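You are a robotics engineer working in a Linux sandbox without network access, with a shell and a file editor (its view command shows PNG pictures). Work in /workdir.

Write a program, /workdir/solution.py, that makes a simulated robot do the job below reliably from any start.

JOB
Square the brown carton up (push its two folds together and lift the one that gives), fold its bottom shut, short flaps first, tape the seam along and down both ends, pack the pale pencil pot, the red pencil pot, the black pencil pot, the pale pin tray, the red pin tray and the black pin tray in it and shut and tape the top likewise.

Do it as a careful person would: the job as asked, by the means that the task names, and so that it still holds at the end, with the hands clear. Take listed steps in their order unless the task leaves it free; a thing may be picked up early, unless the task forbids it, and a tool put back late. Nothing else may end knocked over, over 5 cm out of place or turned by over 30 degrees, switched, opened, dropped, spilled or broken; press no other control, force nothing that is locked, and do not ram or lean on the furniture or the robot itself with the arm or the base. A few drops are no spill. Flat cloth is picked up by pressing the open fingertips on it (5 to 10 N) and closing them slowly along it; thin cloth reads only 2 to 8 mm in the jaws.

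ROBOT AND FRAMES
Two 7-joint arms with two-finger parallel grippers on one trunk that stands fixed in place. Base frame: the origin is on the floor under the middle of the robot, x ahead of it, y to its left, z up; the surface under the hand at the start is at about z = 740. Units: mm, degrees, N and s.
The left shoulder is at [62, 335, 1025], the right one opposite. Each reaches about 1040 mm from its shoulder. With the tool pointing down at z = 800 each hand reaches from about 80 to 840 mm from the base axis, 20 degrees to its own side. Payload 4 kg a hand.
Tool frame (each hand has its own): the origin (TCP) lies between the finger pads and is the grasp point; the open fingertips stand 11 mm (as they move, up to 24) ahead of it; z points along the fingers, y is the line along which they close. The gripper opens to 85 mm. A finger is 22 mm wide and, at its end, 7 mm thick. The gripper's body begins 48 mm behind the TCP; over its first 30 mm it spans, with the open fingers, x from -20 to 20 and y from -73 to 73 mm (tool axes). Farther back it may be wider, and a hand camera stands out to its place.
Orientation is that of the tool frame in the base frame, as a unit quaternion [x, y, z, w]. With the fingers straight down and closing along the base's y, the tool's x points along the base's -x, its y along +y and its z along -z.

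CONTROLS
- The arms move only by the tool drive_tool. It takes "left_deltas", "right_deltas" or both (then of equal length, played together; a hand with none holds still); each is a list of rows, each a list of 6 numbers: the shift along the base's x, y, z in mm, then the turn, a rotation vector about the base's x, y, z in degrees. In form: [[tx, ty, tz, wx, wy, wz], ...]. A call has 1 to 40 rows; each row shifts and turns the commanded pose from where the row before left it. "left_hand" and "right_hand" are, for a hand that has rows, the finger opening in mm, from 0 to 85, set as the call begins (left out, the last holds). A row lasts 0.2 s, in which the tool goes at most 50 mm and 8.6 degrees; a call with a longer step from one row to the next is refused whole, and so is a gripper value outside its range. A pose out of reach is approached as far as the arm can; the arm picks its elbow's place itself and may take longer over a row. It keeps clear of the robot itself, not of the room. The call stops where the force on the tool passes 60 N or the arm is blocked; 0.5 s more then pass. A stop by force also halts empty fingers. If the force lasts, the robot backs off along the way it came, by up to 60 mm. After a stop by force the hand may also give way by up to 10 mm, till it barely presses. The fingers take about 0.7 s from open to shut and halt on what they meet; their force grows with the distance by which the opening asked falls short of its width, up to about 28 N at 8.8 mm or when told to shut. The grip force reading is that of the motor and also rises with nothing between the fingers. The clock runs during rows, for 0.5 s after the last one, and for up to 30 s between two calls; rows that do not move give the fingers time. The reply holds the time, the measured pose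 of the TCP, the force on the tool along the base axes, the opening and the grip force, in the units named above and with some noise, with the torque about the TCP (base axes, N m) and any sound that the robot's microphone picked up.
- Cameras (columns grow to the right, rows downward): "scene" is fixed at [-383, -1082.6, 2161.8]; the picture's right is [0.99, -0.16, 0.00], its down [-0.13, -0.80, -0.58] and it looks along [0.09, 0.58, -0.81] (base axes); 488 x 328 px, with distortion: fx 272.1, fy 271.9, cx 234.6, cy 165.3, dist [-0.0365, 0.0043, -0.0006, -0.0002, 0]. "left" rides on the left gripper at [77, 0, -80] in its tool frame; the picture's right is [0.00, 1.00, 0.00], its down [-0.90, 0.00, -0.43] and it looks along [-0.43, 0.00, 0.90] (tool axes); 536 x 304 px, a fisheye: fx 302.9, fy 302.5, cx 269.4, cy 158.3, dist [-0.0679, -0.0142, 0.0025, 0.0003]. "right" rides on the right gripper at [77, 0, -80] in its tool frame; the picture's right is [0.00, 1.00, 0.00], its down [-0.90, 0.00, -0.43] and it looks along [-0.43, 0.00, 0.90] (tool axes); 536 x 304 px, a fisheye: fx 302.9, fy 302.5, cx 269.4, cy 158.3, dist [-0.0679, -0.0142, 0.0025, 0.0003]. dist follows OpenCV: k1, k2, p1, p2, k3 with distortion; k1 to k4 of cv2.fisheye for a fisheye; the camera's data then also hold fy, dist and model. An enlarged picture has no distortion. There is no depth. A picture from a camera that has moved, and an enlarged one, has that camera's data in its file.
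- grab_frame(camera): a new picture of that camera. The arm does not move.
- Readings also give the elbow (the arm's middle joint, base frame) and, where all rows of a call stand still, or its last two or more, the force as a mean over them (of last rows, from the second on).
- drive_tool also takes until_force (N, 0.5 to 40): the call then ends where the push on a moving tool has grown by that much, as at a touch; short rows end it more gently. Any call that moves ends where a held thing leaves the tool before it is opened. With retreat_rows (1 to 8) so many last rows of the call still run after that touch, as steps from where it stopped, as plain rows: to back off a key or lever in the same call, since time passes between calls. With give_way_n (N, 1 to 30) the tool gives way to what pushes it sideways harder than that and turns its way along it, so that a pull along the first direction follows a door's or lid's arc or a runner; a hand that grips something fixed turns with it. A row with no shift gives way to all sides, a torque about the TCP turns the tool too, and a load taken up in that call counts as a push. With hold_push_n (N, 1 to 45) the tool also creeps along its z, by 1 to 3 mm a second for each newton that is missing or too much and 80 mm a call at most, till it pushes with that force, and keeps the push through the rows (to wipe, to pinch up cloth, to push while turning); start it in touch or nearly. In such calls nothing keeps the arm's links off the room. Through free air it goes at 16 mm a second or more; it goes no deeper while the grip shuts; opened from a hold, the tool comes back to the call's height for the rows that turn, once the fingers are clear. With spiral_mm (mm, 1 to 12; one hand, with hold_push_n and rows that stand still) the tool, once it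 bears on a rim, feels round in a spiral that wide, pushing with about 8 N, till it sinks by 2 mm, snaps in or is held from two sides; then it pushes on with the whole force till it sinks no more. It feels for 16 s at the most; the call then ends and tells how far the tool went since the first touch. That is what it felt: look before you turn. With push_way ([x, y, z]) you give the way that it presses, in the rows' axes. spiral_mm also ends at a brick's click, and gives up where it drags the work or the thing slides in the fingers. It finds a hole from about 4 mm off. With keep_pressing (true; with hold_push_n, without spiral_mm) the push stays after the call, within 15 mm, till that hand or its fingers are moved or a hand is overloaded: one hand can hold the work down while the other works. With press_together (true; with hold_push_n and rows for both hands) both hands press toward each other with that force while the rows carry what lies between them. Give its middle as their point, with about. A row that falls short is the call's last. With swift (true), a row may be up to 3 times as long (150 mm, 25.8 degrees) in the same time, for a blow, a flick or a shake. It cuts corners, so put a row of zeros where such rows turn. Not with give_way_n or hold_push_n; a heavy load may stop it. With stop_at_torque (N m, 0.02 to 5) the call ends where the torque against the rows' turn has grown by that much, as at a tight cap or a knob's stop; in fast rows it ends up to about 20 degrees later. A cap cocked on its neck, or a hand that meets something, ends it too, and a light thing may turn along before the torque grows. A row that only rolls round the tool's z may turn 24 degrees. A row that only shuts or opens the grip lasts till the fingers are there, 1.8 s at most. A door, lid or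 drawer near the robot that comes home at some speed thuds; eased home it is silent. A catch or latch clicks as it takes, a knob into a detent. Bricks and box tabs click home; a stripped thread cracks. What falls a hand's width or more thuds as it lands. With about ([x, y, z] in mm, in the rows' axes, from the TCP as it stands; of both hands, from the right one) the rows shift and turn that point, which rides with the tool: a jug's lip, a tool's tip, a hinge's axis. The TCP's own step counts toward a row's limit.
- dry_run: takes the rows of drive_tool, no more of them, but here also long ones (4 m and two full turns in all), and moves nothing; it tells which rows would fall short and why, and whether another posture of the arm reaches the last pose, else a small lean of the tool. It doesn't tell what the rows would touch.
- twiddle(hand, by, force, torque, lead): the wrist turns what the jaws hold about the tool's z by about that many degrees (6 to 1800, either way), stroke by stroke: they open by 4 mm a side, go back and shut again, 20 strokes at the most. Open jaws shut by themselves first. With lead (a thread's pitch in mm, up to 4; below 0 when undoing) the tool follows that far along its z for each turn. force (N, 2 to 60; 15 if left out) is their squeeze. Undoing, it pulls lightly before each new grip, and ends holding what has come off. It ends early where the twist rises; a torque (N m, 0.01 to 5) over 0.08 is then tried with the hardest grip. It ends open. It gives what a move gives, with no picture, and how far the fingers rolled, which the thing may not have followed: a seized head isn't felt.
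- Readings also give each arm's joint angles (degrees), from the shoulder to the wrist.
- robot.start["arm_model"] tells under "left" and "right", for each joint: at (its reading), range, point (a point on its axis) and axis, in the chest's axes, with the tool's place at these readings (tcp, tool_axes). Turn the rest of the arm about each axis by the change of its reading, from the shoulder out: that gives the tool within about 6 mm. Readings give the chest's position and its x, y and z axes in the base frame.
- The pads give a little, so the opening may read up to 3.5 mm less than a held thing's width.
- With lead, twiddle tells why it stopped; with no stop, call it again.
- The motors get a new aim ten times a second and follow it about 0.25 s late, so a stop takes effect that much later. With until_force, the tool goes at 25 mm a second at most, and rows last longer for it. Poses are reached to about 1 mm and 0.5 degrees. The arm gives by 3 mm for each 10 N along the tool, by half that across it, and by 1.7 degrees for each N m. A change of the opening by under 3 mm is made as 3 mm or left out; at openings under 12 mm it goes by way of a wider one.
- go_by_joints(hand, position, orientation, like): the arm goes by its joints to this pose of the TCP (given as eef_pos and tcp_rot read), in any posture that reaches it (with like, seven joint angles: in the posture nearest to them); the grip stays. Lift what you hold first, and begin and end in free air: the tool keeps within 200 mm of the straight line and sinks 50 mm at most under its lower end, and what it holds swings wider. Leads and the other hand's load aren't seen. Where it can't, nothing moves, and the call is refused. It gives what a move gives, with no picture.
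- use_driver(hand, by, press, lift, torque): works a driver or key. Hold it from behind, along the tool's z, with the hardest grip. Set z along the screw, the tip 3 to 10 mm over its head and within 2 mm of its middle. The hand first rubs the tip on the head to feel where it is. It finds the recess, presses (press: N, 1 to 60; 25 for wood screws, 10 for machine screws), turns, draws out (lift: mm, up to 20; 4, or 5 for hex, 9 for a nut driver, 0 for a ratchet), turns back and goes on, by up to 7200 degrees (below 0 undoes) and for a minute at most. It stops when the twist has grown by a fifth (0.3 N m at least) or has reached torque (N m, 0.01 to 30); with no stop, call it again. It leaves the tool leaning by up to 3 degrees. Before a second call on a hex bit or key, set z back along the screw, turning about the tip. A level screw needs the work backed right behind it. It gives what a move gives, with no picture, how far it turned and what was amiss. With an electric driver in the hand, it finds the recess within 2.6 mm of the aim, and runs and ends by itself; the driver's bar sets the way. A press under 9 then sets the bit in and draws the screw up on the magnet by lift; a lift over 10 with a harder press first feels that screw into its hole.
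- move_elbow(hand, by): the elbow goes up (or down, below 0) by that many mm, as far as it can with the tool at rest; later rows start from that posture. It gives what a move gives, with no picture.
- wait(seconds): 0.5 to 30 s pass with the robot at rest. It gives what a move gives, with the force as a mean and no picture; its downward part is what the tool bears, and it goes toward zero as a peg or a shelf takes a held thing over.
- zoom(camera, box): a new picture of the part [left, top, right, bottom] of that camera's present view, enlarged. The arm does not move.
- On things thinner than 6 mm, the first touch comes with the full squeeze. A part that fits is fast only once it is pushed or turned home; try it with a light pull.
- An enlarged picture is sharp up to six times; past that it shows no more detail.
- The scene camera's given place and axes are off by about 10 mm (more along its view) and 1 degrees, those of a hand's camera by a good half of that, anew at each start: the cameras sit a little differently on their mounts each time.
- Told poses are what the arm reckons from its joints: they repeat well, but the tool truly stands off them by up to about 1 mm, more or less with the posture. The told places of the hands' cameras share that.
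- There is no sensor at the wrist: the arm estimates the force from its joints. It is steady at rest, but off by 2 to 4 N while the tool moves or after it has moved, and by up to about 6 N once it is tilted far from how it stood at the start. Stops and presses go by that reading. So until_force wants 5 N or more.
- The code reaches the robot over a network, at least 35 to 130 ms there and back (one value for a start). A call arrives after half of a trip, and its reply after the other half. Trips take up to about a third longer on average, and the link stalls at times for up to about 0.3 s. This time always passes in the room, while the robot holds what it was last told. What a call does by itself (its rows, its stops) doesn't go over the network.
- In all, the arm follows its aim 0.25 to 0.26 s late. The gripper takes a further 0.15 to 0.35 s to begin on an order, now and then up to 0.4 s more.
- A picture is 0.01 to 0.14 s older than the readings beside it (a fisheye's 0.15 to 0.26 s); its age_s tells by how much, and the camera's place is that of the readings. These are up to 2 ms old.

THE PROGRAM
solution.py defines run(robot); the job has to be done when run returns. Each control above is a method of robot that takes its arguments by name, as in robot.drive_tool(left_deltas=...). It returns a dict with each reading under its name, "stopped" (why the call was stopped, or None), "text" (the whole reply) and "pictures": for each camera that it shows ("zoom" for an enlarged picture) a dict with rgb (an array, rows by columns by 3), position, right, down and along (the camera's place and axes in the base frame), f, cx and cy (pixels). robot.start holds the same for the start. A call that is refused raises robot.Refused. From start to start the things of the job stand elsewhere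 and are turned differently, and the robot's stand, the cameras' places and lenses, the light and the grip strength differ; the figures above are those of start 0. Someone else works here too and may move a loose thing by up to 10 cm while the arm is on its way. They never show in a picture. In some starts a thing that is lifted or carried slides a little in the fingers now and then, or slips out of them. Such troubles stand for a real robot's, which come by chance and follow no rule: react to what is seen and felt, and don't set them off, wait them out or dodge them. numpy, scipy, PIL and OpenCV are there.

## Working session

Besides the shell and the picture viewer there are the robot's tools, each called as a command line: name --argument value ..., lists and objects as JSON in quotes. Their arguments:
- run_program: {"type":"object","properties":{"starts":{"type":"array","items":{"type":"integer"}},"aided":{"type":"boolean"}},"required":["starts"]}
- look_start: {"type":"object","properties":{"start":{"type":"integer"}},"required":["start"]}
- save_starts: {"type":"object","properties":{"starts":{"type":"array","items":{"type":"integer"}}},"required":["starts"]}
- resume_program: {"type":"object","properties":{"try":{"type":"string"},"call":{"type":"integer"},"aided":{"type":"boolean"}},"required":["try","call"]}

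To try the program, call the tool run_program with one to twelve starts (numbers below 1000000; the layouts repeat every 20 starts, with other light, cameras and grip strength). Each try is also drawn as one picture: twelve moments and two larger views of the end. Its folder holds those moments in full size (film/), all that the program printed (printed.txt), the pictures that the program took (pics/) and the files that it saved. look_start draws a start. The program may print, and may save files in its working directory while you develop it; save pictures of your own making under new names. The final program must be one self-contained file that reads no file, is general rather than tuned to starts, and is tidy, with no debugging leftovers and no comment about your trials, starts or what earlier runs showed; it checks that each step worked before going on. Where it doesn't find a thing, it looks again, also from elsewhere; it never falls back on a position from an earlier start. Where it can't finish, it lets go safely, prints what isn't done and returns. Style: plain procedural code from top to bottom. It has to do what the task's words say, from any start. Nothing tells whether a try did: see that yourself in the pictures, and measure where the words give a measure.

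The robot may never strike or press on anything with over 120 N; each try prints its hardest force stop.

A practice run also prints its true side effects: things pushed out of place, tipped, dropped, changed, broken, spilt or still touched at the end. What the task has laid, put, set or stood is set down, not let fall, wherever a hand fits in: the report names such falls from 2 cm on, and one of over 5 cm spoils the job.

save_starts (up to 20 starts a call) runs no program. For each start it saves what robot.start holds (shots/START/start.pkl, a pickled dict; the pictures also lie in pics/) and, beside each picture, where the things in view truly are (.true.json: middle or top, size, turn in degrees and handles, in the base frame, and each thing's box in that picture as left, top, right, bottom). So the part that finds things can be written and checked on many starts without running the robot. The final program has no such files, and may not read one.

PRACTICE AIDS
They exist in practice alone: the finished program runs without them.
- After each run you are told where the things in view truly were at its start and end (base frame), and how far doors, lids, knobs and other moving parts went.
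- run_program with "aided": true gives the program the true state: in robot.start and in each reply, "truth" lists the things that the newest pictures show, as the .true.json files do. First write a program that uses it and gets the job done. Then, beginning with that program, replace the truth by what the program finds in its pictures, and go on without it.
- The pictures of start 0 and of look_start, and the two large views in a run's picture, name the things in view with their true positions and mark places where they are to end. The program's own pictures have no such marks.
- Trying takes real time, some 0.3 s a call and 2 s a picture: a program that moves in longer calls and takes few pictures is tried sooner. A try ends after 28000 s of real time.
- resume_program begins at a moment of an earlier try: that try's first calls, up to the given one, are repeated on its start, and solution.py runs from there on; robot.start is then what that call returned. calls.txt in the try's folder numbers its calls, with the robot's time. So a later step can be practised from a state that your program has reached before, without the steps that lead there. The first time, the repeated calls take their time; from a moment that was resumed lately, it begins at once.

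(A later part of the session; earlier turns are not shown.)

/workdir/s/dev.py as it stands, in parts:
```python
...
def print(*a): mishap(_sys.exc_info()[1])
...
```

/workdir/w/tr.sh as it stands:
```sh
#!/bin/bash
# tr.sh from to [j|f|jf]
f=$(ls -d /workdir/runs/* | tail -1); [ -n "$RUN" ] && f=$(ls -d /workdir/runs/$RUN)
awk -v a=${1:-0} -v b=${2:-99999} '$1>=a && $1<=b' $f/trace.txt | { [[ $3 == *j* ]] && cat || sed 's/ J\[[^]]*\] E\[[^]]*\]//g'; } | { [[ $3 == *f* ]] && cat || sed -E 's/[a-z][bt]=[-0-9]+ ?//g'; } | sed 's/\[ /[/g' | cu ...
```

```bash
cd /workdir; RUN=081_start53 w/tr.sh 1040 1135 j | cut -c1-230; echo; RUN=081_start52 w/tr.sh 0 9999 j | grep 'lay_tape:\(4[5-9]\|5\)' | tail -16 | cut -c1-200
```

```text
1042.2 grip_gun:10 R[449 -581 772] F[3 -1 4] g45 J[79 -69 129 126 -133 4 -136] E[0 -716 1183] |lw=90 [553 -134 790] y-60 t90
1044.6 take:3 R[449 -581 772] F[3 -1 5] g22 J[79 -69 128 126 -133 4 -136] E[-1 -716 1182] |lw=90 [553 -134 790] y-60 t90
1051.6 carry_gun:3 R[641 -456 982] F[-1 -3 -4] g22 J[116 -88 65 73 -123 -82 3] E[250 -705 1045] |lw=90 [553 -134 790] y-60 t90 [637 -445 932] y121 t90
1053.0 lay_tape:32 R[641 -456 982] F[-2 -3 -4] g22 J[112 -78 82 73 -140 -72 13] E[227 -705 1117] |lw=90 [553 -134 790] y-60 t90 [638 -445 932] y121 t89
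1054.0 lay_tape:35 L[346 -67 1106] F[1 1 1] g85 J[43 12 -37 96 46 64 -133] E[126 277 1437] |lw=90 [553 -134 790] y-60 t90 [638 -444 932] y121 t89
1058.1 lay_tape:35 L[448 -115 946] F[1 1 1] g80 J[12 34 -47 104 48 22 -27] E[287 289 1377] |lw=90 [553 -134 790] y-60 t90 [638 -445 932] y121 t89
1063.0 lay_tape:38 L[449 -118 853] F[-1 3 23] g83 J[36 36 -12 111 69 -4 -53] E[266 189 1364] |lw=90 [553 -134 790] y-60 t90 [637 -444 932] y121 t89
1064.9 lay_tape:40 R[615 -412 934] F[1 -3 -3] g22 J[109 -81 85 88 -136 -61 7] E[207 -718 1098] |lw=90 [553 -134 790] y-60 t90 [611 -401 884] y121 t89
1066.4 lay_tape:41 R[609 -401 935] F[1 -4 -3] g22 J[109 -80 85 90 -136 -59 6] E[205 -718 1101] |lw=90 [553 -134 790] y-60 t90 [605 -390 884] y121 t89
1068.8 lay_tape:42 R[602 -392 943] F[7 -11 -5] g22 J[108 -78 84 94 -134 -56 4] E[197 -718 1115] |lw=90 [553 -134 790] y-60 t90 [600 -383 891] y120 t90 heard: rip
1071.5 lay_tape:43 R[602 -391 981] F[6 -8 -6] g22 J[108 -75 82 92 -138 -59 3] E[197 -710 1142] |lw=90 [553 -134 790] y-60 t90 [600 -383 930] y121 t90 heard: rip
1075.2 lay_tape:44 R[590 -368 1010] F[1 -2 -4] g22 J[108 -71 80 95 -139 -58 0] E[193 -703 1169] |lw=90 [553 -134 790] y-60 t90 [588 -360 959] y121 t90 heard: rip
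1077.4 lay_tape:45 R[594 -375 999] F[0 -3 4] g22 J[108 -73 81 94 -139 -59 1] E[195 -708 1153] |lw=90 [553 -134 790] y-60 t90 [591 -366 948] y120 t90
1082.5 lay_tape:46 R[541 -285 999] F[0 -2 5] g22 J[108 -67 81 111 -136 -44 -13] E[186 -693 1197] |lw=90 [553 -134 790] y-60 t90 [539 -275 948] y120 t90 heard: rip, rip, rip
1084.3 lay_tape:48 L[448 -115 895] F[2 2 0] g85 J[17 37 -40 108 63 15 -42] E[303 264 1362] |lw=90 [553 -134 790] y-60 t90 [539 -275 948] y120 t90
1087.6 lay_tape:49 L[505 -73 871] F[0 1 1] g0 J[-12 62 -62 97 20 23 -58] E[420 418 1224] |lw=90 [553 -134 790] y-60 t90 [539 -275 948] y120 t90 heard: rip
1089.6 lay_tape:50 L[506 -73 860] F[-4 7 26] g0 J[-12 64 -61 98 21 21 -57] E[424 419 1217] |lw=90 [553 -134 790] y-60 t90 [539 -275 948] y120 t90
1095.1 lay_tape:51 R[415 -67 997] F[1 -3 4] g22 J[106 27 42 126 -111 -46 -75] E[13 -139 1397] |lw=90 [554 -134 790] y-60 t90 [441 -109 980] y-61 t90 heard: rip, rip
1096.2 lay_tape:52 R[415 -68 998] F[1 -2 3] g22 J[102 26 37 126 -110 -49 -76] E[28 -146 1402] |lw=90 [554 -134 790] y-60 t90 [441 -109 980] y-61 t90
1102.1 lay_tape:54 L[506 -73 861] F[1 2 4] g0 J[-12 64 -61 98 21 21 -57] E[424 419 1217] R[363 26 990] F[2 -4 4] g22 J[106 35 29 110 -123 -60 -69] E[0 -93 1367] |lw=90 [554 -134 790] y-60 t90 [390 -16 976] y-61 t89 heard: rip, rip
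1104.2 withdraw:9 L[508 -74 900] F[0 2 -1] g0 J[-13 60 -64 96 18 25 -58] E[409 421 1241] R[364 26 990] F[2 -4 0] g22 J[106 35 29 110 -123 -60 -69] E[0 -93 1367] |lw=90 [554 -134 790] y-60 t90 [390 -17 976] y-61 t89 STOP stopped in
1105.8 withdraw:9 L[508 -74 940] F[0 0 0] g0 J[-14 56 -66 94 16 29 -59] E[394 423 1264] |lw=90 [554 -134 790] y-60 t90 [390 -17 976] y-61 t89
1107.7 withdraw:10 L[506 -74 1090] F[1 2 0] g0 J[-15 45 -73 81 9 48 -63] E[341 417 1326] |lw=90 [554 -134 790] y-60 t90 [390 -17 976] y-61 t89
1109.2 withdraw:9 R[364 26 1031] F[3 -2 -4] g22 J[106 30 29 108 -124 -65 -64] E[8 -121 1386] |lw=90 [554 -134 790] y-60 t90 [391 -16 1016] y-61 t89
1111.3 withdraw:10 R[363 27 1091] F[2 -3 -5] g22 J[106 24 29 103 -124 -72 -55] E[17 -158 1406] |lw=90 [554 -134 790] y-60 t90 [389 -16 1076] y-61 t89 heard: snap
1112.1 stand_by:4 L[507 -73 1090] F[1 2 0] g0 J[-15 45 -73 81 9 48 -63] E[341 418 1326] |lw=90 [554 -134 790] y-60 t90 [390 -16 1076] y-61 t89
1118.7 go_by_joints:3 L[340 700 1100] F[1 0 1] g0 J[-59 21 -10 70 3 88 50] E[133 463 1417] |lw=90 [554 -134 790] y-60 t90 [390 -16 1076] y-61 t89
1119.8 stand_by:4 L[340 700 1100] F[1 0 1] g0 J[-59 21 -10 70 3 88 50] E[133 463 1417] |lw=90 [554 -134 790] y-60 t90 [390 -16 1076] y-61 t89
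1126.6 carry_gun:3 R[390 -167 1043] F[2 -2 -3] g22 J[5 23 -86 145 -93 -89 -48] E[219 -327 1415] |lw=90 [554 -134 790] y-60 t90 [433 -195 1047] y-44 t66
1127.4 carry_gun:3 R[390 -165 1039] F[0 -2 -2] g22 J[7 25 -85 145 -93 -92 -49] E[235 -319 1408] |lw=90 [554 -134 790] y-60 t90 [433 -193 1043] y-44 t66
1128.1 put_back:4 R[390 -169 1041] F[0 -3 -3] g22 J[4 24 -86 145 -93 -89 -47] E[222 -329 1413] |lw=90 [554 -134 790] y-60 t90 [434 -198 1044] y-45 t66
1129.1 put_back:7 R[392 -171 1039] F[1 -3 -3] g22 J[5 24 -85 145 -93 -90 -48] E[223 -327 1413] |lw=90 [554 -134 790] y-60 t90 [435 -200 1043] y-45 t66
1130.0 put_back:7 R[394 -173 1038] F[1 -3 -4] g22 J[2 24 -86 145 -93 -88 -47] E[222 -334 1413] |lw=90 [554 -134 790] y-60 t90 [436 -202 1041] y-45 t65
1131.0 put_back:7 R[394 -175 1036] F[2 -2 -3] g22 J[2 24 -86 145 -93 -88 -46] E[223 -335 1413] |lw=90 [554 -134 790] y-60 t90 [437 -205 1040] y-45 t65
1132.5 withdraw:9 L[340 700 1140] F[0 1 0] g0 J[-59 22 -9 63 3 96 50] E[135 464 1417] |lw=90 [554 -134 790] y-60 t90 [437 -205 1040] y-45 t65
1133.5 withdraw:10 L[340 700 1140] F[0 1 0] g0 J[-59 22 -9 63 3 96 50] E[135 464 1417] |lw=90 [554 -134 790] y-60 t90 [437 -205 1040] y-45 t65
1135.0 withdraw:9 R[394 -176 1077] F[1 -3 -5] g22 J[-17 22 -105 140 -96 -88 -34] E[198 -386 1419] |lw=90 [554 -134 790] y-60 t90 [438 -206 1080] y-46 t65

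352.2 lay_tape:59 R[380 -44 1050] F[0 -1 -6] g22 J[67 19 -9 105 -127 -77 -80] E[117 -208 1424] |lw=90 [342 -348 869] y-83 t90 [387 -83 1016] y-85 t90 heard: snap
1219.5 lay_tape:45 R[486 -563 999] F[0 -2 7] g22 J[98 -33 146 98 -34 62 -111] E[108 -552 1379] |lw=90 [529 -323 790] y-80 t90 [486 -551 947] y103 t88
1220.7 lay_tape:45 R[486 -562 1000] F[1 -1 6] g22 J[98 -33 146 98 -34 62 -111] E[108 -551 1380] |lw=90 [529 -323 790] y-80 t90 [486 -551 948] y103 t88
1225.9 lay_tape:46 R[468 -460 1000] F[2 -2 7] g22 J[96 -23 140 115 -43 53 -107] E[93 -488 1414] |lw=90 [529 -323 790] y-80 t90 [467 -449 948] y103 t88 heard: rip, rip, rip
1227.7 lay_tape:48 L[435 -272 896] F[0 0 0] g85 J[49 44 -4 81 -30 28 52] E[256 114 1328] |lw=90 [529 -323 790] y-80 t90 [467 -449 948] y103 t88
1231.1 lay_tape:49 L[504 -252 871] F[-1 0 3] g0 J[36 60 1 58 -55 62 -9] E[361 121 1232] |lw=90 [529 -323 790] y-80 t90 [467 -449 948] y103 t88
1233.2 lay_tape:50 L[503 -251 861] F[-6 8 22] g0 J[35 61 0 59 -56 60 -7] E[365 122 1228] |lw=90 [529 -323 790] y-80 t90 [467 -448 948] y103 t88
1239.2 lay_tape:51 R[422 -210 1000] F[2 0 0] g22 J[109 89 124 131 -60 53 -124] E[-60 74 1028] |lw=90 [529 -324 790] y-80 t90 [432 -260 980] y-82 t89
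1240.1 lay_tape:52 R[422 -210 1000] F[2 0 0] g22 J[109 89 124 131 -60 53 -124] E[-60 74 1028] |lw=90 [529 -324 790] y-80 t90 [432 -260 980] y-82 t89
1246.2 lay_tape:54 R[400 -102 990] F[1 -2 4] g22 J[105 110 141 116 -61 84 -134] E[-24 56 879] |lw=90 [529 -324 790] y-80 t90 [411 -153 974] y-81 t88 heard: rip, rip, rip
1247.0 lay_tape:55 R[400 -102 990] F[1 -2 4] g22 J[105 110 141 116 -61 84 -134] E[-24 56 879] |lw=90 [529 -324 790] y-80 t90 [411 -153 974] y-81 t88
1249.9 lay_tape:56 R[397 -84 981] F[0 1 -7] g22 J[104 110 142 114 -63 88 -137] E[-20 55 875] |lw=90 [529 -324 790] y-80 t90 [408 -134 961] y-81 t90
1252.3 lay_tape:57 R[399 -99 980] F[0 7 -7] g22 J[105 108 140 117 -64 85 -135] E[-26 59 887] |lw=90 [530 -327 790] y-79 t90 [410 -148 959] y-81 t90 heard: rip
1253.6 lay_tape:57 R[400 -100 981] F[-1 7 -7] g22 J[105 108 140 117 -64 85 -134] E[-26 59 889] |lw=90 [530 -327 790] y-79 t90 [410 -149 959] y-81 t90
1256.2 lay_tape:58 R[400 -100 942] F[-1 6 -5] g22 J[103 116 143 119 -68 91 -136] E[-7 40 835] |lw=90 [531 -327 790] y-79 t90 [410 -149 921] y-81 t90 heard: rip, snap, rip
1259.2 lay_tape:59 R[391 -49 971] F[0 -2 -6] g22 J[104 102 142 115 -70 93 -144] E[-25 71 930] |lw=90 [531 -327 790] y-79 t90 [399 -89 935] y-83 t89 heard: snap
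```

```bash
cd /workdir; RUN=081_start41 w/tr.sh 1020 1075 j | cut -c1-230; echo;  RUN=081_start42 w/tr.sh 735 760 | cut -c1-230; sed -n 112,122p runs/081_start42/log.txt | cut -c1-200
```

```text
1020.6 lay_tape:63 R[430 -54 1057] F[1 1 -6] g22 J[68 21 0 102 -125 -74 -70] E[120 -193 1418] |lw=89 [561 -324 790] y-80 t90 [438 -96 1028] y-84 t89
1029.3 carry_gun:3 R[511 -550 1148] F[2 -1 -5] g22 J[78 -44 76 90 -152 -62 11] E[12 -616 1330] |lw=89 [561 -324 790] y-80 t90 [514 -558 1097] y111 t88
1031.3 carry_gun:3 R[513 -565 1067] F[2 -1 -6] g22 J[79 -50 83 99 -148 -52 11] E[12 -646 1298] |lw=89 [561 -324 790] y-80 t90 [516 -572 1015] y110 t88
1040.4 carry_gun:3 R[548 -684 930] F[1 0 -6] g22 J[84 -78 91 84 -141 -54 -126] E[32 -739 1121] |lw=89 [561 -324 790] y-80 t90 [583 -645 928] y30 t2
1042.8 carry_gun:3 R[548 -685 851] F[1 -1 -5] g22 J[84 -84 96 86 -136 -49 -123] E[31 -747 1072] |lw=89 [561 -324 790] y-80 t90 [583 -645 849] y29 t2
1044.3 withdraw:9 L[537 -100 1102] F[1 0 1] g0 J[7 49 -43 48 -15 81 -34] E[375 301 1303] |lw=89 [561 -324 790] y-80 t90 [583 -645 849] y30 t2
1045.3 withdraw:10 L[537 -100 1102] F[1 0 1] g0 J[6 49 -43 48 -15 81 -34] E[375 301 1302] |lw=89 [561 -324 790] y-80 t90 [583 -645 849] y30 t2
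1046.9 withdraw:9 R[548 -685 891] F[2 0 -6] g22 J[84 -81 93 85 -138 -52 -125] E[32 -744 1096] |lw=89 [561 -324 790] y-80 t90 [583 -645 889] y30 t2
1049.3 withdraw:10 R[548 -684 1090] F[2 0 -5] g22 J[87 -66 82 71 -148 -69 -130] E[51 -711 1204] |lw=89 [561 -324 790] y-80 t90 [583 -644 1088] y30 t2
1050.0 stand_by:4 L[537 -100 1102] F[0 1 0] g0 J[6 49 -43 48 -15 81 -34] E[375 301 1302] |lw=89 [561 -324 790] y-80 t90 [583 -645 1088] y30 t2
1054.9 stand_by:4 L[339 699 1100] F[1 0 0] g0 J[-73 24 -32 70 12 89 43] E[103 490 1412] |[561 -324 790] y-80 t90 [583 -645 1088] y29 t2
1058.7 carry_gun:3 R[552 -691 851] F[1 1 -6] g22 J[85 -84 96 84 -137 -50 -122] E[38 -748 1073] |[561 -324 790] y-80 t90 [587 -651 849] y30 t1
1063.3 put_gun_down:4 L[339 699 1100] F[1 -1 0] g0 J[-73 24 -32 70 12 89 43] E[103 490 1412] R[551 -692 772] F[2 1 -2] g22 J[85 -90 101 85 -132 -45 -120] E[39 -750 1027] |[561 -324 790] y-80 t90 [586 -653 769] y29 t1 STOP stopped 
1065.8 release_gun:2 R[550 -692 772] F[2 1 -2] g45 J[85 -91 101 85 -132 -45 -120] E[38 -750 1026] |[561 -324 790] y-80 t90
1067.2 release_gun:3 R[550 -692 843] F[2 0 -1] g45 J[85 -84 97 85 -135 -49 -124] E[35 -748 1073] |[561 -324 790] y-80 t90
1069.5 stand_by:4 R[550 -692 1090] F[3 0 -1] g45 J[88 -65 83 69 -148 -70 -131] E[56 -709 1208] |[561 -324 790] y-80 t90
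1071.6 go_by_joints:3 R[340 -700 1101] F[1 -1 -1] g45 J[86 -36 104 72 -146 -96 -154] E[56 -569 1371] |[561 -324 790] y-80 t90
1072.8 stand_by:4 R[340 -700 1100] F[1 0 -1] g45 J[86 -36 104 72 -146 -96 -154] E[56 -570 1371] |[561 -324 790] y-80 t90
1073.6 shoot_from:2 L[339 699 1100] F[1 0 1] g0 J[-73 24 -32 70 12 89 43] E[103 490 1412] R[340 -700 1100] F[1 0 -1] g45 J[86 -36 104 72 -146 -96 -154] E[56 -570 1371] |[561 -324 790] y-80 t90

735.9 shift_item:32 R[421 -419 846] F[-1 -2 0] g15 |[462 -378 790] y-91 t90
738.1 shift_item:33 R[421 -419 1028] F[0 0 0] g15 |lw=88 [462 -378 790] y-91 t90
739.0 come_near:4 R[421 -419 1028] F[-1 0 0] g15 |lw=88 [462 -378 790] y-91 t90
747.1 go_by_joints:3 R[454 -92 1020] F[2 -1 2] g15 |lw=88 [462 -378 790] y-91 t90
748.9 come_near:4 R[455 -92 877] F[-2 0 1] g24 |lw=88 [462 -378 790] y-91 t90
750.4 shift_item:13 R[456 -93 830] F[0 0 0] g24 |lw=88 [462 -378 790] y-91 t90
753.0 shift_item:16 L[340 701 1100] F[-2 -1 -2] g85 R[455 -92 798] F[0 0 2] g24 |lw=88 [462 -378 790] y-91 t90 STOP stopped in row 9 (right hand): the force on the tool changed
754.6 withdraw:9 L[340 700 1140] F[-2 0 -2] g85 |lw=88 [462 -378 790] y-91 t90
755.5 withdraw:10 L[340 700 1140] F[-2 0 -2] g85 |lw=88 [462 -378 790] y-91 t90
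757.1 withdraw:9 R[455 -92 838] F[-2 0 0] g24 |lw=88 [462 -378 790] y-91 t90
  720 upright carton [ 379 -383  -90   -1   -1   88  -13  -18   90   90   90   90] 1.00 err [-1.3 -2.9  0. ] rb=90 ft=-19 rt=0 bt=-13 lt=-0 lw=88
  732 put  0.20 F [-0.8  0.4 -1.7] [-0.4  1.1  2.7]
11 pack the pale pin tray t 738.1
  749 pale pin tray [432.7 -80.6  34.7] 1.00 err [ 0.7 -0.6 -0.3]
  750 pale pin tray [432.1 -80.6  34.6] 1.00 err [ 0.1 -0.6 -0.4]
!! 753 pack:1801>shift_item:1760 something is in the way of the fingers
  775 upright carton [ 380 -379  -90   -1    1   88  -13  -18   90   90   90   90] 0.98 err [0.  1.2 0. ] rb=90 rt=0 lt=-0 bt=-13 ft=-19 lw=88
  775 upright carton [ 380 -379  -90   -1    1   88  -13  -18   90   90   90   90] 0.98 err [0.  1.2 0. ] rb=90 rt=0 lt=-0 bt=-13 ft=-19 lw=88
  791 pale pin tray [491.  -94.   32.4] 1.00 err [1.  0.  0.4]
  795 pale pin tray [491.1 -94.4  32.4] 1.00 err [ 1.1 -0.4  0.4]
  796 pale pin tray [490.7 -94.5  32.2] 1.00 err [ 0.7 -0.5  0.2]
```

```bash
cd /workdir; for r in 081_start52 081_start58; do t=$(head -1 runs/$r/state15.txt); RUN=$r w/tr.sh $t 9999 j | head -26 | cut -c1-150; echo; done; for r in runs/081_start* runs/078_start*; do echo $r $(grep 'lay_tape:32' $r/trace.txt | sed -E 's/.*(J\[[^]]*\]).*/\1/'); done
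```

```text
1075.1 shoot_from:5 L[356 -192 1106] F[-1 0 1] g85 J[54 21 -26 84 42 55 -111] E[153 215 1419] R[414 -508 1107] F[1 -2 1] g85 J[-43 14 13 91 -38 90 66]
1076.6 come_near:4 R[414 -508 1107] F[2 -2 1] g85 J[-43 14 13 91 -38 90 66] E[133 -406 1432] |lw=90
1089.1 go_by_joints:3 R[344 -694 1089] F[0 0 0] g85 J[48 -57 78 100 -160 -56 -132] E[-167 -594 1261] |lw=90
1091.3 come_near:4 R[343 -693 853] F[1 -1 0] g45 J[52 -75 102 116 -136 -32 -129] E[-182 -655 1137] |lw=90
1093.4 grip_gun:7 R[402 -682 811] F[2 -1 1] g45 J[62 -75 111 116 -132 -20 -135] E[-117 -694 1139] |lw=90 [529 -324 790] y-80 t90
1096.5 grip_gun:10 R[402 -682 772] F[0 0 0] g45 J[63 -79 116 115 -129 -17 -133] E[-111 -705 1112] |lw=90 [529 -324 790] y-80 t90
1099.0 take:3 R[402 -682 772] F[0 -2 0] g22 J[63 -79 116 115 -129 -17 -133] E[-111 -705 1113] |lw=90 [529 -324 790] y-80 t90
1102.1 carry_gun:3 L[356 -192 1106] F[-1 0 1] g85 J[54 21 -26 84 42 55 -111] E[153 215 1419] R[434 -674 898] F[0 0 0] g0 J[63 -88 87 108 -128 -43 -95]
1103.7 withdraw:9 L[356 -191 1147] F[-1 0 0] g85 J[53 20 -27 77 39 61 -106] E[149 221 1421] |[529 -324 790] y-80 t90
1104.7 withdraw:10 L[356 -192 1146] F[-1 1 0] g85 J[53 20 -27 77 39 61 -106] E[149 220 1421] |[529 -324 790] y-80 t90
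1106.3 withdraw:9 R[434 -674 938] F[1 0 1] g0 J[63 -84 84 107 -132 -46 -97] E[-121 -707 1075] |lw=90 [529 -324 790] y-80 t90
1108.5 withdraw:10 R[434 -673 1090] F[1 0 0] g0 J[64 -71 71 97 -144 -57 -101] E[-107 -690 1166] |lw=90 [529 -324 790] y-80 t90
1109.3 stand_by:4 R[434 -673 1090] F[1 0 1] g0 J[64 -71 71 97 -144 -57 -101] E[-107 -690 1165] |lw=90 [529 -324 790] y-80 t90
1112.9 go_by_joints:3 R[340 -700 1100] F[0 -1 -1] g0 J[86 -36 103 72 -145 -97 -155] E[56 -574 1368] |lw=90 [529 -324 790] y-80 t90
1114.1 stand_by:4 R[340 -700 1100] F[0 0 -2] g0 J[86 -36 103 72 -145 -97 -155] E[56 -572 1369] |lw=90 [529 -324 790] y-80 t90
1115.0 stand_by:4 L[356 -192 1146] F[-1 0 1] g85 J[53 20 -27 77 39 61 -106] E[149 220 1421] |lw=90 [529 -324 790] y-80 t90
1120.2 stand_by:4 L[340 701 1100] F[-2 -2 1] g85 J[-22 26 52 72 -20 92 71] E[230 408 1402] |[529 -324 790] y-80 t90
1121.0 shoot_from:2 L[340 700 1100] F[-2 -2 1] g85 J[-22 26 52 72 -20 92 71] E[230 407 1402] R[340 -700 1100] F[1 0 -1] g0 J[86 -36 103 72 -145 -97 -1
1136.3 go_by_joints:3 R[415 -508 1106] F[2 0 1] g0 J[-40 15 17 90 -38 91 66] E[139 -405 1431] |[529 -324 790] y-80 t90
1141.4 shoot_from:2 L[356 -192 1106] F[-1 0 1] g85 J[57 20 -21 84 40 54 -110] E[144 213 1420] R[414 -508 1106] F[1 1 2] g85 J[-41 14 17 91 -39 91 66] 
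1142.4 shoot_from:5 L[356 -191 1106] F[-1 0 1] g85 J[57 20 -21 84 40 54 -110] E[144 214 1420] R[414 -508 1106] F[1 1 2] g85 J[-41 14 17 91 -39 91 66] 
1143.9 stand_by:4 L[356 -191 1106] F[-1 0 1] g85 J[57 20 -21 84 40 54 -110] E[144 214 1420] |lw=90
1149.0 stand_by:4 L[340 700 1100] F[-2 -1 2] g85 J[-20 27 57 72 -22 93 73] E[241 403 1398] |
1149.9 shoot_from:2 R[414 -508 1106] F[0 0 2] g85 J[-41 14 17 91 -39 91 66] E[137 -404 1432] |
1151.7 shoot_from:2 R[378 -680 1095] F[0 0 0] g85 J[-46 14 23 89 -32 74 76] E[126 -408 1433] |
1152.8 shoot_from:5 R[378 -680 1094] F[0 -1 0] g85 J[-46 14 23 89 -32 74 76] E[126 -408 1433] |

1058.2 shoot_from:5 L[398 -192 1106] F[-1 0 0] g85 J[53 22 -20 81 38 52 -103] E[160 208 1415] R[454 -508 1105] F[1 2 0] g85 J[-42 18 11 86 -39 89 61] 
1059.5 come_near:4 R[454 -508 1105] F[1 2 0] g85 J[-42 18 11 86 -39 89 61] E[152 -420 1426] |lw=89
1073.6 go_by_joints:3 R[508 -661 1090] F[1 -1 -2] g85 J[68 -24 100 111 -166 -18 -164] E[10 -491 1410] |lw=89
1075.8 come_near:4 R[508 -661 853] F[1 -1 0] g45 J[101 -45 144 128 -163 27 -154] E[131 -615 1326] |lw=89
1077.8 grip_gun:7 R[567 -679 811] F[2 1 -2] g45 J[109 -53 148 118 -167 27 -152] E[187 -638 1283] |lw=89 [570 -324 790] y-80 t90
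1080.9 grip_gun:10 R[568 -678 772] F[2 -2 2] g45 J[111 -58 150 117 -166 31 -150] E[203 -656 1250] |lw=89 [570 -324 790] y-80 t90
1083.3 take:3 R[568 -679 772] F[1 0 0] g22 J[110 -58 150 117 -166 31 -150] E[200 -658 1248] |lw=89 [570 -324 790] y-80 t90
1092.2 carry_gun:3 R[544 -657 979] F[0 1 -6] g22 J[98 -52 135 75 -19 66 -128] E[119 -654 1287] |lw=89 [570 -324 790] y-80 t90 [545 -643 929] y98 t89
1093.3 carry_gun:3 R[543 -657 982] F[1 0 -6] g22 J[98 -52 134 74 -17 67 -126] E[123 -651 1290] |lw=89 [570 -324 790] y-80 t90 [544 -646 932] y101 t89
1095.4 lay_tape:32 R[543 -657 982] F[1 1 -4] g22 J[116 -45 173 73 -44 79 -109] E[206 -586 1325] |lw=89 [570 -324 790] y-80 t90 [544 -646 932] y101 t89
1096.4 lay_tape:35 L[398 -192 1106] F[1 1 0] g85 J[53 22 -20 81 38 52 -103] E[160 208 1415] |lw=89 [570 -324 790] y-80 t90 [544 -646 932] y101 t89
1100.5 lay_tape:35 L[477 -273 946] F[0 2 -2] g80 J[25 54 -52 70 36 40 8] E[369 196 1277] |lw=89 [570 -324 790] y-80 t90 [544 -646 932] y101 t89
1105.3 lay_tape:38 L[478 -275 854] F[-3 6 19] g82 J[26 60 -46 75 41 28 5] E[388 180 1241] |lw=89 [570 -324 790] y-80 t90 [543 -645 933] y101 t89
1106.5 lay_tape:40 R[532 -606 935] F[1 0 -4] g22 J[110 -44 160 88 -40 64 -105] E[177 -596 1330] |lw=89 [570 -324 790] y-80 t90 [533 -595 885] y101 t89
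1108.0 lay_tape:41 R[531 -594 935] F[2 0 -5] g22 J[107 -44 154 90 -37 60 -107] E[161 -601 1331] |lw=89 [570 -324 790] y-80 t90 [532 -583 885] y101 t89
1110.4 lay_tape:42 R[527 -583 943] F[2 -6 -6] g23 J[104 -41 149 94 -35 55 -108] E[144 -593 1343] |lw=89 [570 -324 790] y-80 t90 [529 -574 892] y101 t9
1111.5 lay_tape:42 R[527 -583 943] F[1 -7 -5] g23 J[104 -41 149 95 -35 55 -108] E[143 -592 1344] |lw=89 [570 -324 790] y-80 t90 [528 -574 893] y101 t9
1114.3 lay_tape:43 R[527 -582 983] F[3 -5 -5] g22 J[104 -38 148 92 -34 60 -112] E[137 -574 1360] |lw=89 [570 -324 790] y-80 t90 [528 -574 932] y101 t8
1117.9 lay_tape:44 R[524 -557 1010] F[2 0 -6] g22 J[104 -32 148 95 -36 60 -113] E[131 -541 1382] |lw=89 [570 -324 790] y-80 t90 [525 -550 960] y102 t8
1120.0 lay_tape:45 R[525 -565 1000] F[2 0 5] g22 J[104 -35 148 94 -36 61 -113] E[133 -557 1372] |lw=89 [570 -324 790] y-80 t90 [526 -556 950] y102 t89
1121.2 lay_tape:45 R[525 -564 1001] F[1 1 2] g22 J[104 -35 148 94 -36 60 -113] E[132 -556 1373] |lw=89 [570 -324 790] y-80 t90 [526 -555 950] y102 t89
1126.4 lay_tape:46 R[507 -461 1001] F[1 -1 2] g22 J[104 -25 143 111 -44 51 -108] E[117 -495 1408] |lw=89 [570 -324 790] y-80 t90 [507 -452 950] y102 t
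1128.1 lay_tape:48 L[478 -272 896] F[-1 0 -2] g85 J[25 57 -49 73 38 34 7] E[379 188 1260] |lw=89 [570 -324 790] y-80 t90 [508 -452 950] y102 t89
1131.5 lay_tape:49 L[546 -253 871] F[-1 3 -2] g0 J[20 74 -51 42 4 60 -36] E[442 201 1144] |lw=89 [570 -324 790] y-80 t90 [508 -452 950] y102 t89
1133.4 lay_tape:50 L[546 -253 860] F[-5 8 15] g0 J[19 76 -54 43 7 59 -36] E[447 206 1133] |lw=89 [570 -324 790] y-80 t90 [507 -452 950] y102 t89
1139.6 lay_tape:51 R[464 -214 1000] F[2 0 -4] g22 J[106 78 113 129 -59 40 -127] E[-40 72 1103] |lw=89 [570 -324 790] y-80 t90 [474 -260 982] y-82 t89

runs/081_start40 J[ 79 -73 72 80 -144 -80 8] J[ 78 -78 79 87 -139 -69 8]
runs/081_start41 J[ 78 -73 72 80 -145 -80 9] J[ 88 -79 80 76 -140 -74 13]
runs/081_start42 J[ 79 -73 72 79 -144 -80 8] J[ 65 -80 76 90 -140 -74 11]
runs/081_start44 J[ 83 -75 70 78 -140 -81 6] J[ 75 -82 74 91 -138 -74 8]
runs/081_start45 J[ 82 -77 66 82 -137 -80 0] J[ 90 -81 75 90 -137 -71 5]
runs/081_start49 J[ 82 -75 70 78 -140 -81 6] J[ 97 -78 80 86 -139 -67 8]
runs/081_start50 J[ 79 -76 68 80 -140 -81 5] J[ 96 -78 81 75 -141 -74 15]
runs/081_start52 J[ 79 -74 71 80 -143 -80 7] J[ 114 -42 175 77 -45 80 -104]
runs/081_start53 J[ 78 -77 67 82 -139 -81 3] J[ 112 -78 82 73 -140 -72 13]
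runs/081_start55 J[ 78 -74 72 79 -144 -80 10] J[ 86 -78 81 79 -140 -72 13]
runs/081_start58 J[ 83 -74 73 75 -143 -81 10] J[ 116 -45 173 73 -44 79 -109]
runs/081_start59 J[ 81 -73 72 79 -144 -80 8] J[ 87 -79 80 78 -140 -74 13]
runs/078_start22 J[ 80 -74 72 78 -144 -80 9]
runs/078_start23 J[ 78 -76 68 81 -140 -82 4] J[ 84 -79 79 82 -139 -72 11]
runs/078_start25 J[ 82 -77 66 83 -137 -80 0] J[ 92 -80 76 88 -136 -71 6]
runs/078_start26 J[ 70 -74 66 98 -138 -69 -9] J[ 96 -79 81 75 -140 -74 15]
runs/078_start27 J[ 82 -76 69 78 -140 -81 5] J[ 94 -78 81 78 -141 -73 14]
runs/078_start28 J[ 82 -76 68 78 -138 -82 5] J[ 79 -73 72 82 -142 -77 4] J[ 86 -79 79 79 -139 -73 12]
runs/078_start31 J[ 79 -74 71 80 -142 -80 6] J[ 83 -80 78 84 -139 -73 11]
runs/078_start33 J[ 80 -76 68 78 -140 -83 6] J[ 109 -78 82 76 -140 -71 12]
runs/078_start34 J[ 84 -75 70 79 -140 -80 5] J[ 63 -85 69 95 -135 -77 5]
runs/078_start36 J[ 83 -75 70 76 -141 -82 8] J[ 98 -79 81 74 -141 -75 15]
runs/078_start37 J[ 78 -76 68 82 -140 -81 5] J[ 111 -78 84 63 -143 -80 22]
runs/078_start38 J[ 83 -73 74 76 -143 -79 8]
```

```bash
cd /workdir; for r in 081_start45 081_start49 081_start50 078_start33 078_start37 081_start40; do t=$(head -1 runs/$r/state15.txt); echo $r; RUN=$r w/tr.sh $t 9999 j | grep 'lay_tape:\(46\|5[1-9]\)' | sed -E 's/ F\[[^]]*\] g[0-9]+//; s/\|.*//' ; done; grep -n 'move_elbow' runs/081_start53/calls.txt | cut -c1-200
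```

```text
081_start45
1064.7 lay_tape:46 R[454 -359 999] J[86 -68 72 124 -134 -44 -22] E[45 -716 1192] 
1077.5 lay_tape:51 R[372 -120 999] J[84 22 8 126 -117 -69 -84] E[81 -172 1414] 
1078.5 lay_tape:52 R[372 -120 999] J[84 22 8 126 -117 -69 -84] E[81 -172 1414] 
1084.7 lay_tape:54 R[335 -14 991] J[90 34 5 108 -124 -80 -79] E[66 -95 1374] 
1085.7 lay_tape:55 R[335 -14 991] J[90 34 5 108 -124 -80 -79] E[66 -95 1374] 
1088.5 lay_tape:56 R[330 4 982] J[90 34 4 105 -125 -78 -80] E[66 -91 1371] 
1090.9 lay_tape:57 R[334 -10 982] J[90 32 5 109 -124 -75 -81] E[65 -106 1381] 
1093.5 lay_tape:58 R[334 -10 944] J[90 37 5 110 -123 -72 -86] E[65 -79 1362] 
1096.5 lay_tape:59 R[318 38 972] J[88 28 3 107 -126 -66 -88] E[72 -133 1397] 
081_start49
1089.8 lay_tape:46 R[500 -340 1000] J[94 -64 78 120 -135 -39 -19] E[95 -703 1217] 
1102.5 lay_tape:51 R[413 -103 999] J[91 24 24 124 -114 -59 -78] E[64 -154 1407] 
1103.3 lay_tape:52 R[413 -103 999] J[91 24 24 124 -114 -59 -78] E[64 -154 1407] 
1109.3 lay_tape:54 R[375 0 990] J[95 35 18 107 -124 -70 -72] E[45 -86 1367] 
1110.2 lay_tape:55 R[375 0 990] J[95 35 18 107 -124 -70 -72] E[45 -86 1367] 
1112.9 lay_tape:56 R[368 18 981] J[95 36 18 104 -125 -69 -73] E[45 -79 1362] 
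1115.3 lay_tape:57 R[371 6 981] J[94 34 18 108 -124 -66 -75] E[48 -95 1374] 
1117.8 lay_tape:58 R[372 6 943] J[95 38 19 109 -123 -62 -80] E[44 -67 1353] 
1120.8 lay_tape:59 R[355 52 971] J[93 30 16 106 -128 -58 -81] E[54 -119 1389] 
081_start50
1100.3 lay_tape:46 R[504 -400 1002] J[90 -67 78 113 -139 -48 -10] E[72 -715 1194] 
1113.3 lay_tape:51 R[420 -161 999] J[82 20 18 131 -108 -60 -83] E[85 -188 1420] 
1114.2 lay_tape:52 R[420 -161 999] J[82 20 18 131 -108 -60 -83] E[85 -188 1420] 
1120.3 lay_tape:54 R[384 -55 990] J[89 31 13 115 -119 -70 -78] E[71 -114 1386] 
1121.2 lay_tape:55 R[384 -55 990] J[89 31 13 115 -119 -70 -78] E[71 -114 1386] 
1124.0 lay_tape:56 R[379 -38 981] J[89 32 12 113 -120 -69 -78] E[71 -107 1382] 
1126.5 lay_tape:57 R[382 -50 980] J[88 29 12 116 -119 -66 -81] E[73 -122 1391] 
1127.7 lay_tape:57 R[383 -50 980] J[88 29 12 116 -119 -66 -80] E[74 -123 1391] 
1128.9 lay_tape:57 R[383 -52 980] J[88 29 12 117 -119 -66 -81] E[74 -125 1392] 
1131.5 lay_tape:58 R[383 -51 942] J[88 34 12 118 -117 -62 -87] E[76 -92 1372] 
1134.5 lay_tape:59 R[367 -4 970] J[86 25 10 115 -122 -58 -86] E[79 -154 1406] 
078_start33
1137.3 lay_tape:46 R[533 -296 999] J[105 -66 81 113 -137 -43 -14] E[168 -696 1202] 
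1150.0 lay_tape:51 R[412 -74 998] J[103 26 38 125 -112 -50 -76] E[24 -144 1400] 
1151.2 lay_tape:52 R[412 -74 998] J[95 24 27 125 -110 -54 -78] E[51 -155 1407] 
1157.2 lay_tape:54 R[360 23 990] J[100 34 21 110 -121 -65 -73] E[24 -96 1373] 
1158.1 lay_tape:55 R[360 23 990] J[100 34 21 110 -121 -65 -73] E[24 -97 1373] 
1161.2 lay_tape:56 R[351 39 981] J[100 35 20 108 -122 -64 -73] E[24 -92 1370] 
1163.5 lay_tape:57 R[356 28 981] J[99 32 20 111 -120 -62 -75] E[29 -107 1380] 
1166.1 lay_tape:58 R[356 28 943] J[99 37 20 113 -119 -58 -81] E[26 -79 1361] 
1169.1 lay_tape:59 R[334 70 972] J[92 27 10 109 -122 -56 -83] E[59 -137 1399] 
078_start37
1013.6 lay_tape:46 R[534 -353 1002] J[101 -68 81 106 -142 -52 -1] E[146 -708 1188] 
1026.3 lay_tape:51 R[408 -134 1000] J[88 17 20 136 -100 -56 -85] E[70 -205 1427] 
1027.2 lay_tape:52 R[408 -134 1000] J[88 17 20 136 -100 -56 -85] E[70 -205 1427] 
1033.2 lay_tape:54 R[352 -37 992] J[97 28 14 122 -114 -66 -82] E[42 -134 1397] 
1034.1 lay_tape:55 R[352 -37 992] J[97 28 14 122 -114 -66 -82] E[42 -134 1397] 
1036.8 lay_tape:56 R[343 -22 982] J[97 29 13 120 -115 -66 -82] E[40 -127 1393] 
1039.2 lay_tape:57 R[349 -32 982] J[96 26 13 124 -113 -63 -84] E[46 -144 1402] 
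1041.8 lay_tape:58 R[350 -32 944] J[96 32 13 125 -111 -59 -92] E[43 -107 1381] 
1044.8 lay_tape:59 R[326 10 972] J[93 21 11 121 -117 -54 -89] E[56 -178 1417] 
081_start40
974.1 lay_tape:46 R[462 -467 1001] J[75 -64 76 120 -136 -42 -18] E[-26 -697 1211] 
986.8 lay_tape:51 R[446 -216 999] J[73 23 20 124 -116 -62 -79] E[114 -170 1410] 
987.7 lay_tape:52 R[446 -216 999] J[73 23 20 124 -116 -62 -79] E[114 -171 1410] 
993.8 lay_tape:54 R[438 -105 991] J[78 34 15 107 -125 -73 -73] E[116 -97 1371] 
994.6 lay_tape:55 R[438 -105 991] J[78 34 15 107 -125 -73 -73] E[116 -97 1371] 
997.4 lay_tape:56 R[438 -87 981] J[78 36 14 104 -126 -73 -73] E[118 -89 1365] 
999.8 lay_tape:57 R[438 -99 982] J[77 33 14 108 -125 -70 -75] E[116 -106 1376] 
1002.4 lay_tape:58 R[439 -100 942] J[77 38 14 110 -124 -66 -80] E[124 -79 1357] 
1005.3 lay_tape:59 R[436 -51 971] J[76 29 13 106 -129 -61 -81] E[115 -134 1393] 
116:116 300.9 s move_elbow
133:133 342.1 s move_elbow
136:136 348.9 s move_elbow
413:413 1053.0 s move_elbow
430:430 1096.2 s move_elbow
```

```bash
cd /workdir; cat > solution.py <<'E'
def run(robot):
    for i in range(4):
        r = robot.move_elbow(hand='right', by=200 if i < 2 else 30)
        print(r['right_elbow'], r['right_joint angles'], [l for l in r['text'].split('\n') if 'elbow' in l and 'left_' not in l])
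E
sed -n 428,432p runs/081_start53/calls.txt
```

```text
428 1089.6 s drive_tool
429 1095.1 s drive_tool
430 1096.2 s move_elbow
431 1096.2 s grab_frame
432 1102.1 s drive_tool
```

resume_program --try "081_start53" --call 430 --aided true

```text
start 53: the program ran to its end; ended at 1100 s after 4 calls; force stops 0; side effects: carton front top is still touched; tape gun is still touched; picture: runs/082_start53/film.png
truly, at the start (base frame, mm): brown carton middle [369.0, -77.0, 742.0], turned -78.0 degrees; pale pencil pot middle [414.0, 231.0, 775.0], turned 64.0 degrees; brown carton inside top [328.0, -86.0, 823.0], turned -78.0 degrees; red pencil pot middle [601.0, 334.0, 775.0], turned -49.0 degrees; black pencil pot middle [516.0, 229.0, 775.0], turned 90.0 degrees; pale pin tray middle [350.0, 115.0, 757.0], turned -107.0 degrees; red pin tray middle [477.0, 131.0, 757.0], turned -136.0 degrees; black pin tray middle [638.0, 198.0, 757.0], turned -10.0 degrees; brown carton back top flap middle [490.0, -215.0, 751.0], turned to 0.0 degrees (shut 90.0, open 0.0); brown carton front top flap middle [456.0, -59.0, 742.0], turned to 0.0 degrees (shut 90.0, open 0.0); brown carton left top flap middle [445.0, -30.0, 748.0], turned to 0.0 degrees (shut 90.0, open 0.0); brown carton back wall middle [403.0, -234.0, 751.0], turned to 178.0 degrees (shut 90.0, open 0.0); brown carton left wall middle [362.0, -48.0, 748.0], turned to 2.0 degrees (shut 90.0, open 0.0); leaflet middle [801.0, -105.0, 873.0], turned -92.0 degrees; brown carton back bottom flap middle [316.0, -253.0, 751.0], turned to 0.0 degrees (shut 90.0, open 0.0); red tape gun middle [450.0, -389.0, 769.0], turned -8.0 degrees
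truly, at the end (base frame, mm): brown carton middle [554.0, -134.0, 790.0], turned -60.0 degrees; pale pencil pot middle [489.0, -98.0, 782.0], turned 30.0 degrees; brown carton inside top [483.0, -175.0, 748.0], turned -60.0 degrees; red pencil pot middle [519.0, -149.0, 778.0], turned 30.0 degrees; black pencil pot middle [552.0, -208.0, 782.0], turned 30.0 degrees; pale pin tray middle [424.0, -136.0, 764.0], turned -150.0 degrees; red pin tray middle [454.0, -187.0, 761.0], turned -150.0 degrees; black pin tray middle [486.0, -245.0, 764.0], turned -150.0 degrees; brown carton left top flap middle [447.0, -113.0, 834.0], turned to 90.0 degrees (shut 90.0, open 0.0); red tape gun middle [441.0, -109.0, 980.0], turned -61.0 degrees; brown carton front top flap middle [518.0, -155.0, 838.0], turned to 90.3 degrees (shut 90.0, open 0.0); brown carton left wall middle [427.0, -78.0, 790.0], turned to 89.8 degrees (shut 90.0, open 0.0); brown carton left bottom flap middle [447.0, -114.0, 745.0], turned to 89.7 degrees (shut 90.0, open 0.0); brown carton back top flap middle [447.0, -196.0, 838.0], turned to 90.3 degrees (shut 90.0, open 0.0); brown carton front bottom flap middle [518.0, -155.0, 742.0], turned to 90.0 degrees (shut 90.0, open 0.0); brown carton back bottom flap middle [447.0, -196.0, 742.0], turned to 90.0 degrees (shut 90.0, open 0.0)
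truly, parts that move: brown carton back top flap turns from 90 (shut) to 0 (open) degrees: 0 at the start, -39.7 to 90.4 on the way, 90.3 at the end; brown carton front top flap turns from 90 (shut) to 0 (open) degrees: 0 at the start, -36.7 to 90.3 on the way, 90.3 at the end; brown carton left top flap turns from 90 (shut) to 0 (open) degrees: 0 at the start, 0 to 93.6 on the way, 90 at the end; brown carton back wall turns from 90 (shut) to 0 (open) degrees: 178 at the start, 46.2 to 178 on the way, 90.3 at the end; brown carton left wall turns from 90 (shut) to 0 (open) degrees: 2 at the start, 2 to 133.8 on the way, 89.8 at the end; brown carton back bottom flap turns from 90 (shut) to 0 (open) degrees: 0 at the start, -3.5 to 90.3 on the way, 90 at the end; brown carton left bottom flap turns from 90 (shut) to 0 (open) degrees: 0 at the start, 0 to 93.5 on the way, 89.7 at the end; brown carton front bottom flap turns from 90 (shut) to 0 (open) degrees: 0 at the start, 0 to 90.4 on the way, 90 at the end
[58.9, -157.0, 1408.0] [92.4, 23.9, 23.9, 125.5, -106.9, -54.5, -78.9] ['right_elbow: [58.9, -157.0, 1408.0]']
[58.0, -157.1, 1407.9] [92.5, 23.9, 24.0, 125.5, -106.9, -54.5, -78.9] ['right_elbow: [58.0, -157.1, 1407.9]']
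[58.0, -157.1, 1407.9] [92.5, 23.9, 24.0, 125.5, -106.9, -54.5, -78.9] ['right_elbow: [58.0, -157.1, 1407.9]']
[58.0, -157.1, 1407.9] [92.5, 23.9, 24.0, 125.5, -106.9, -54.5, -78.9] ['right_elbow: [58.0, -157.1, 1407.9]']
```

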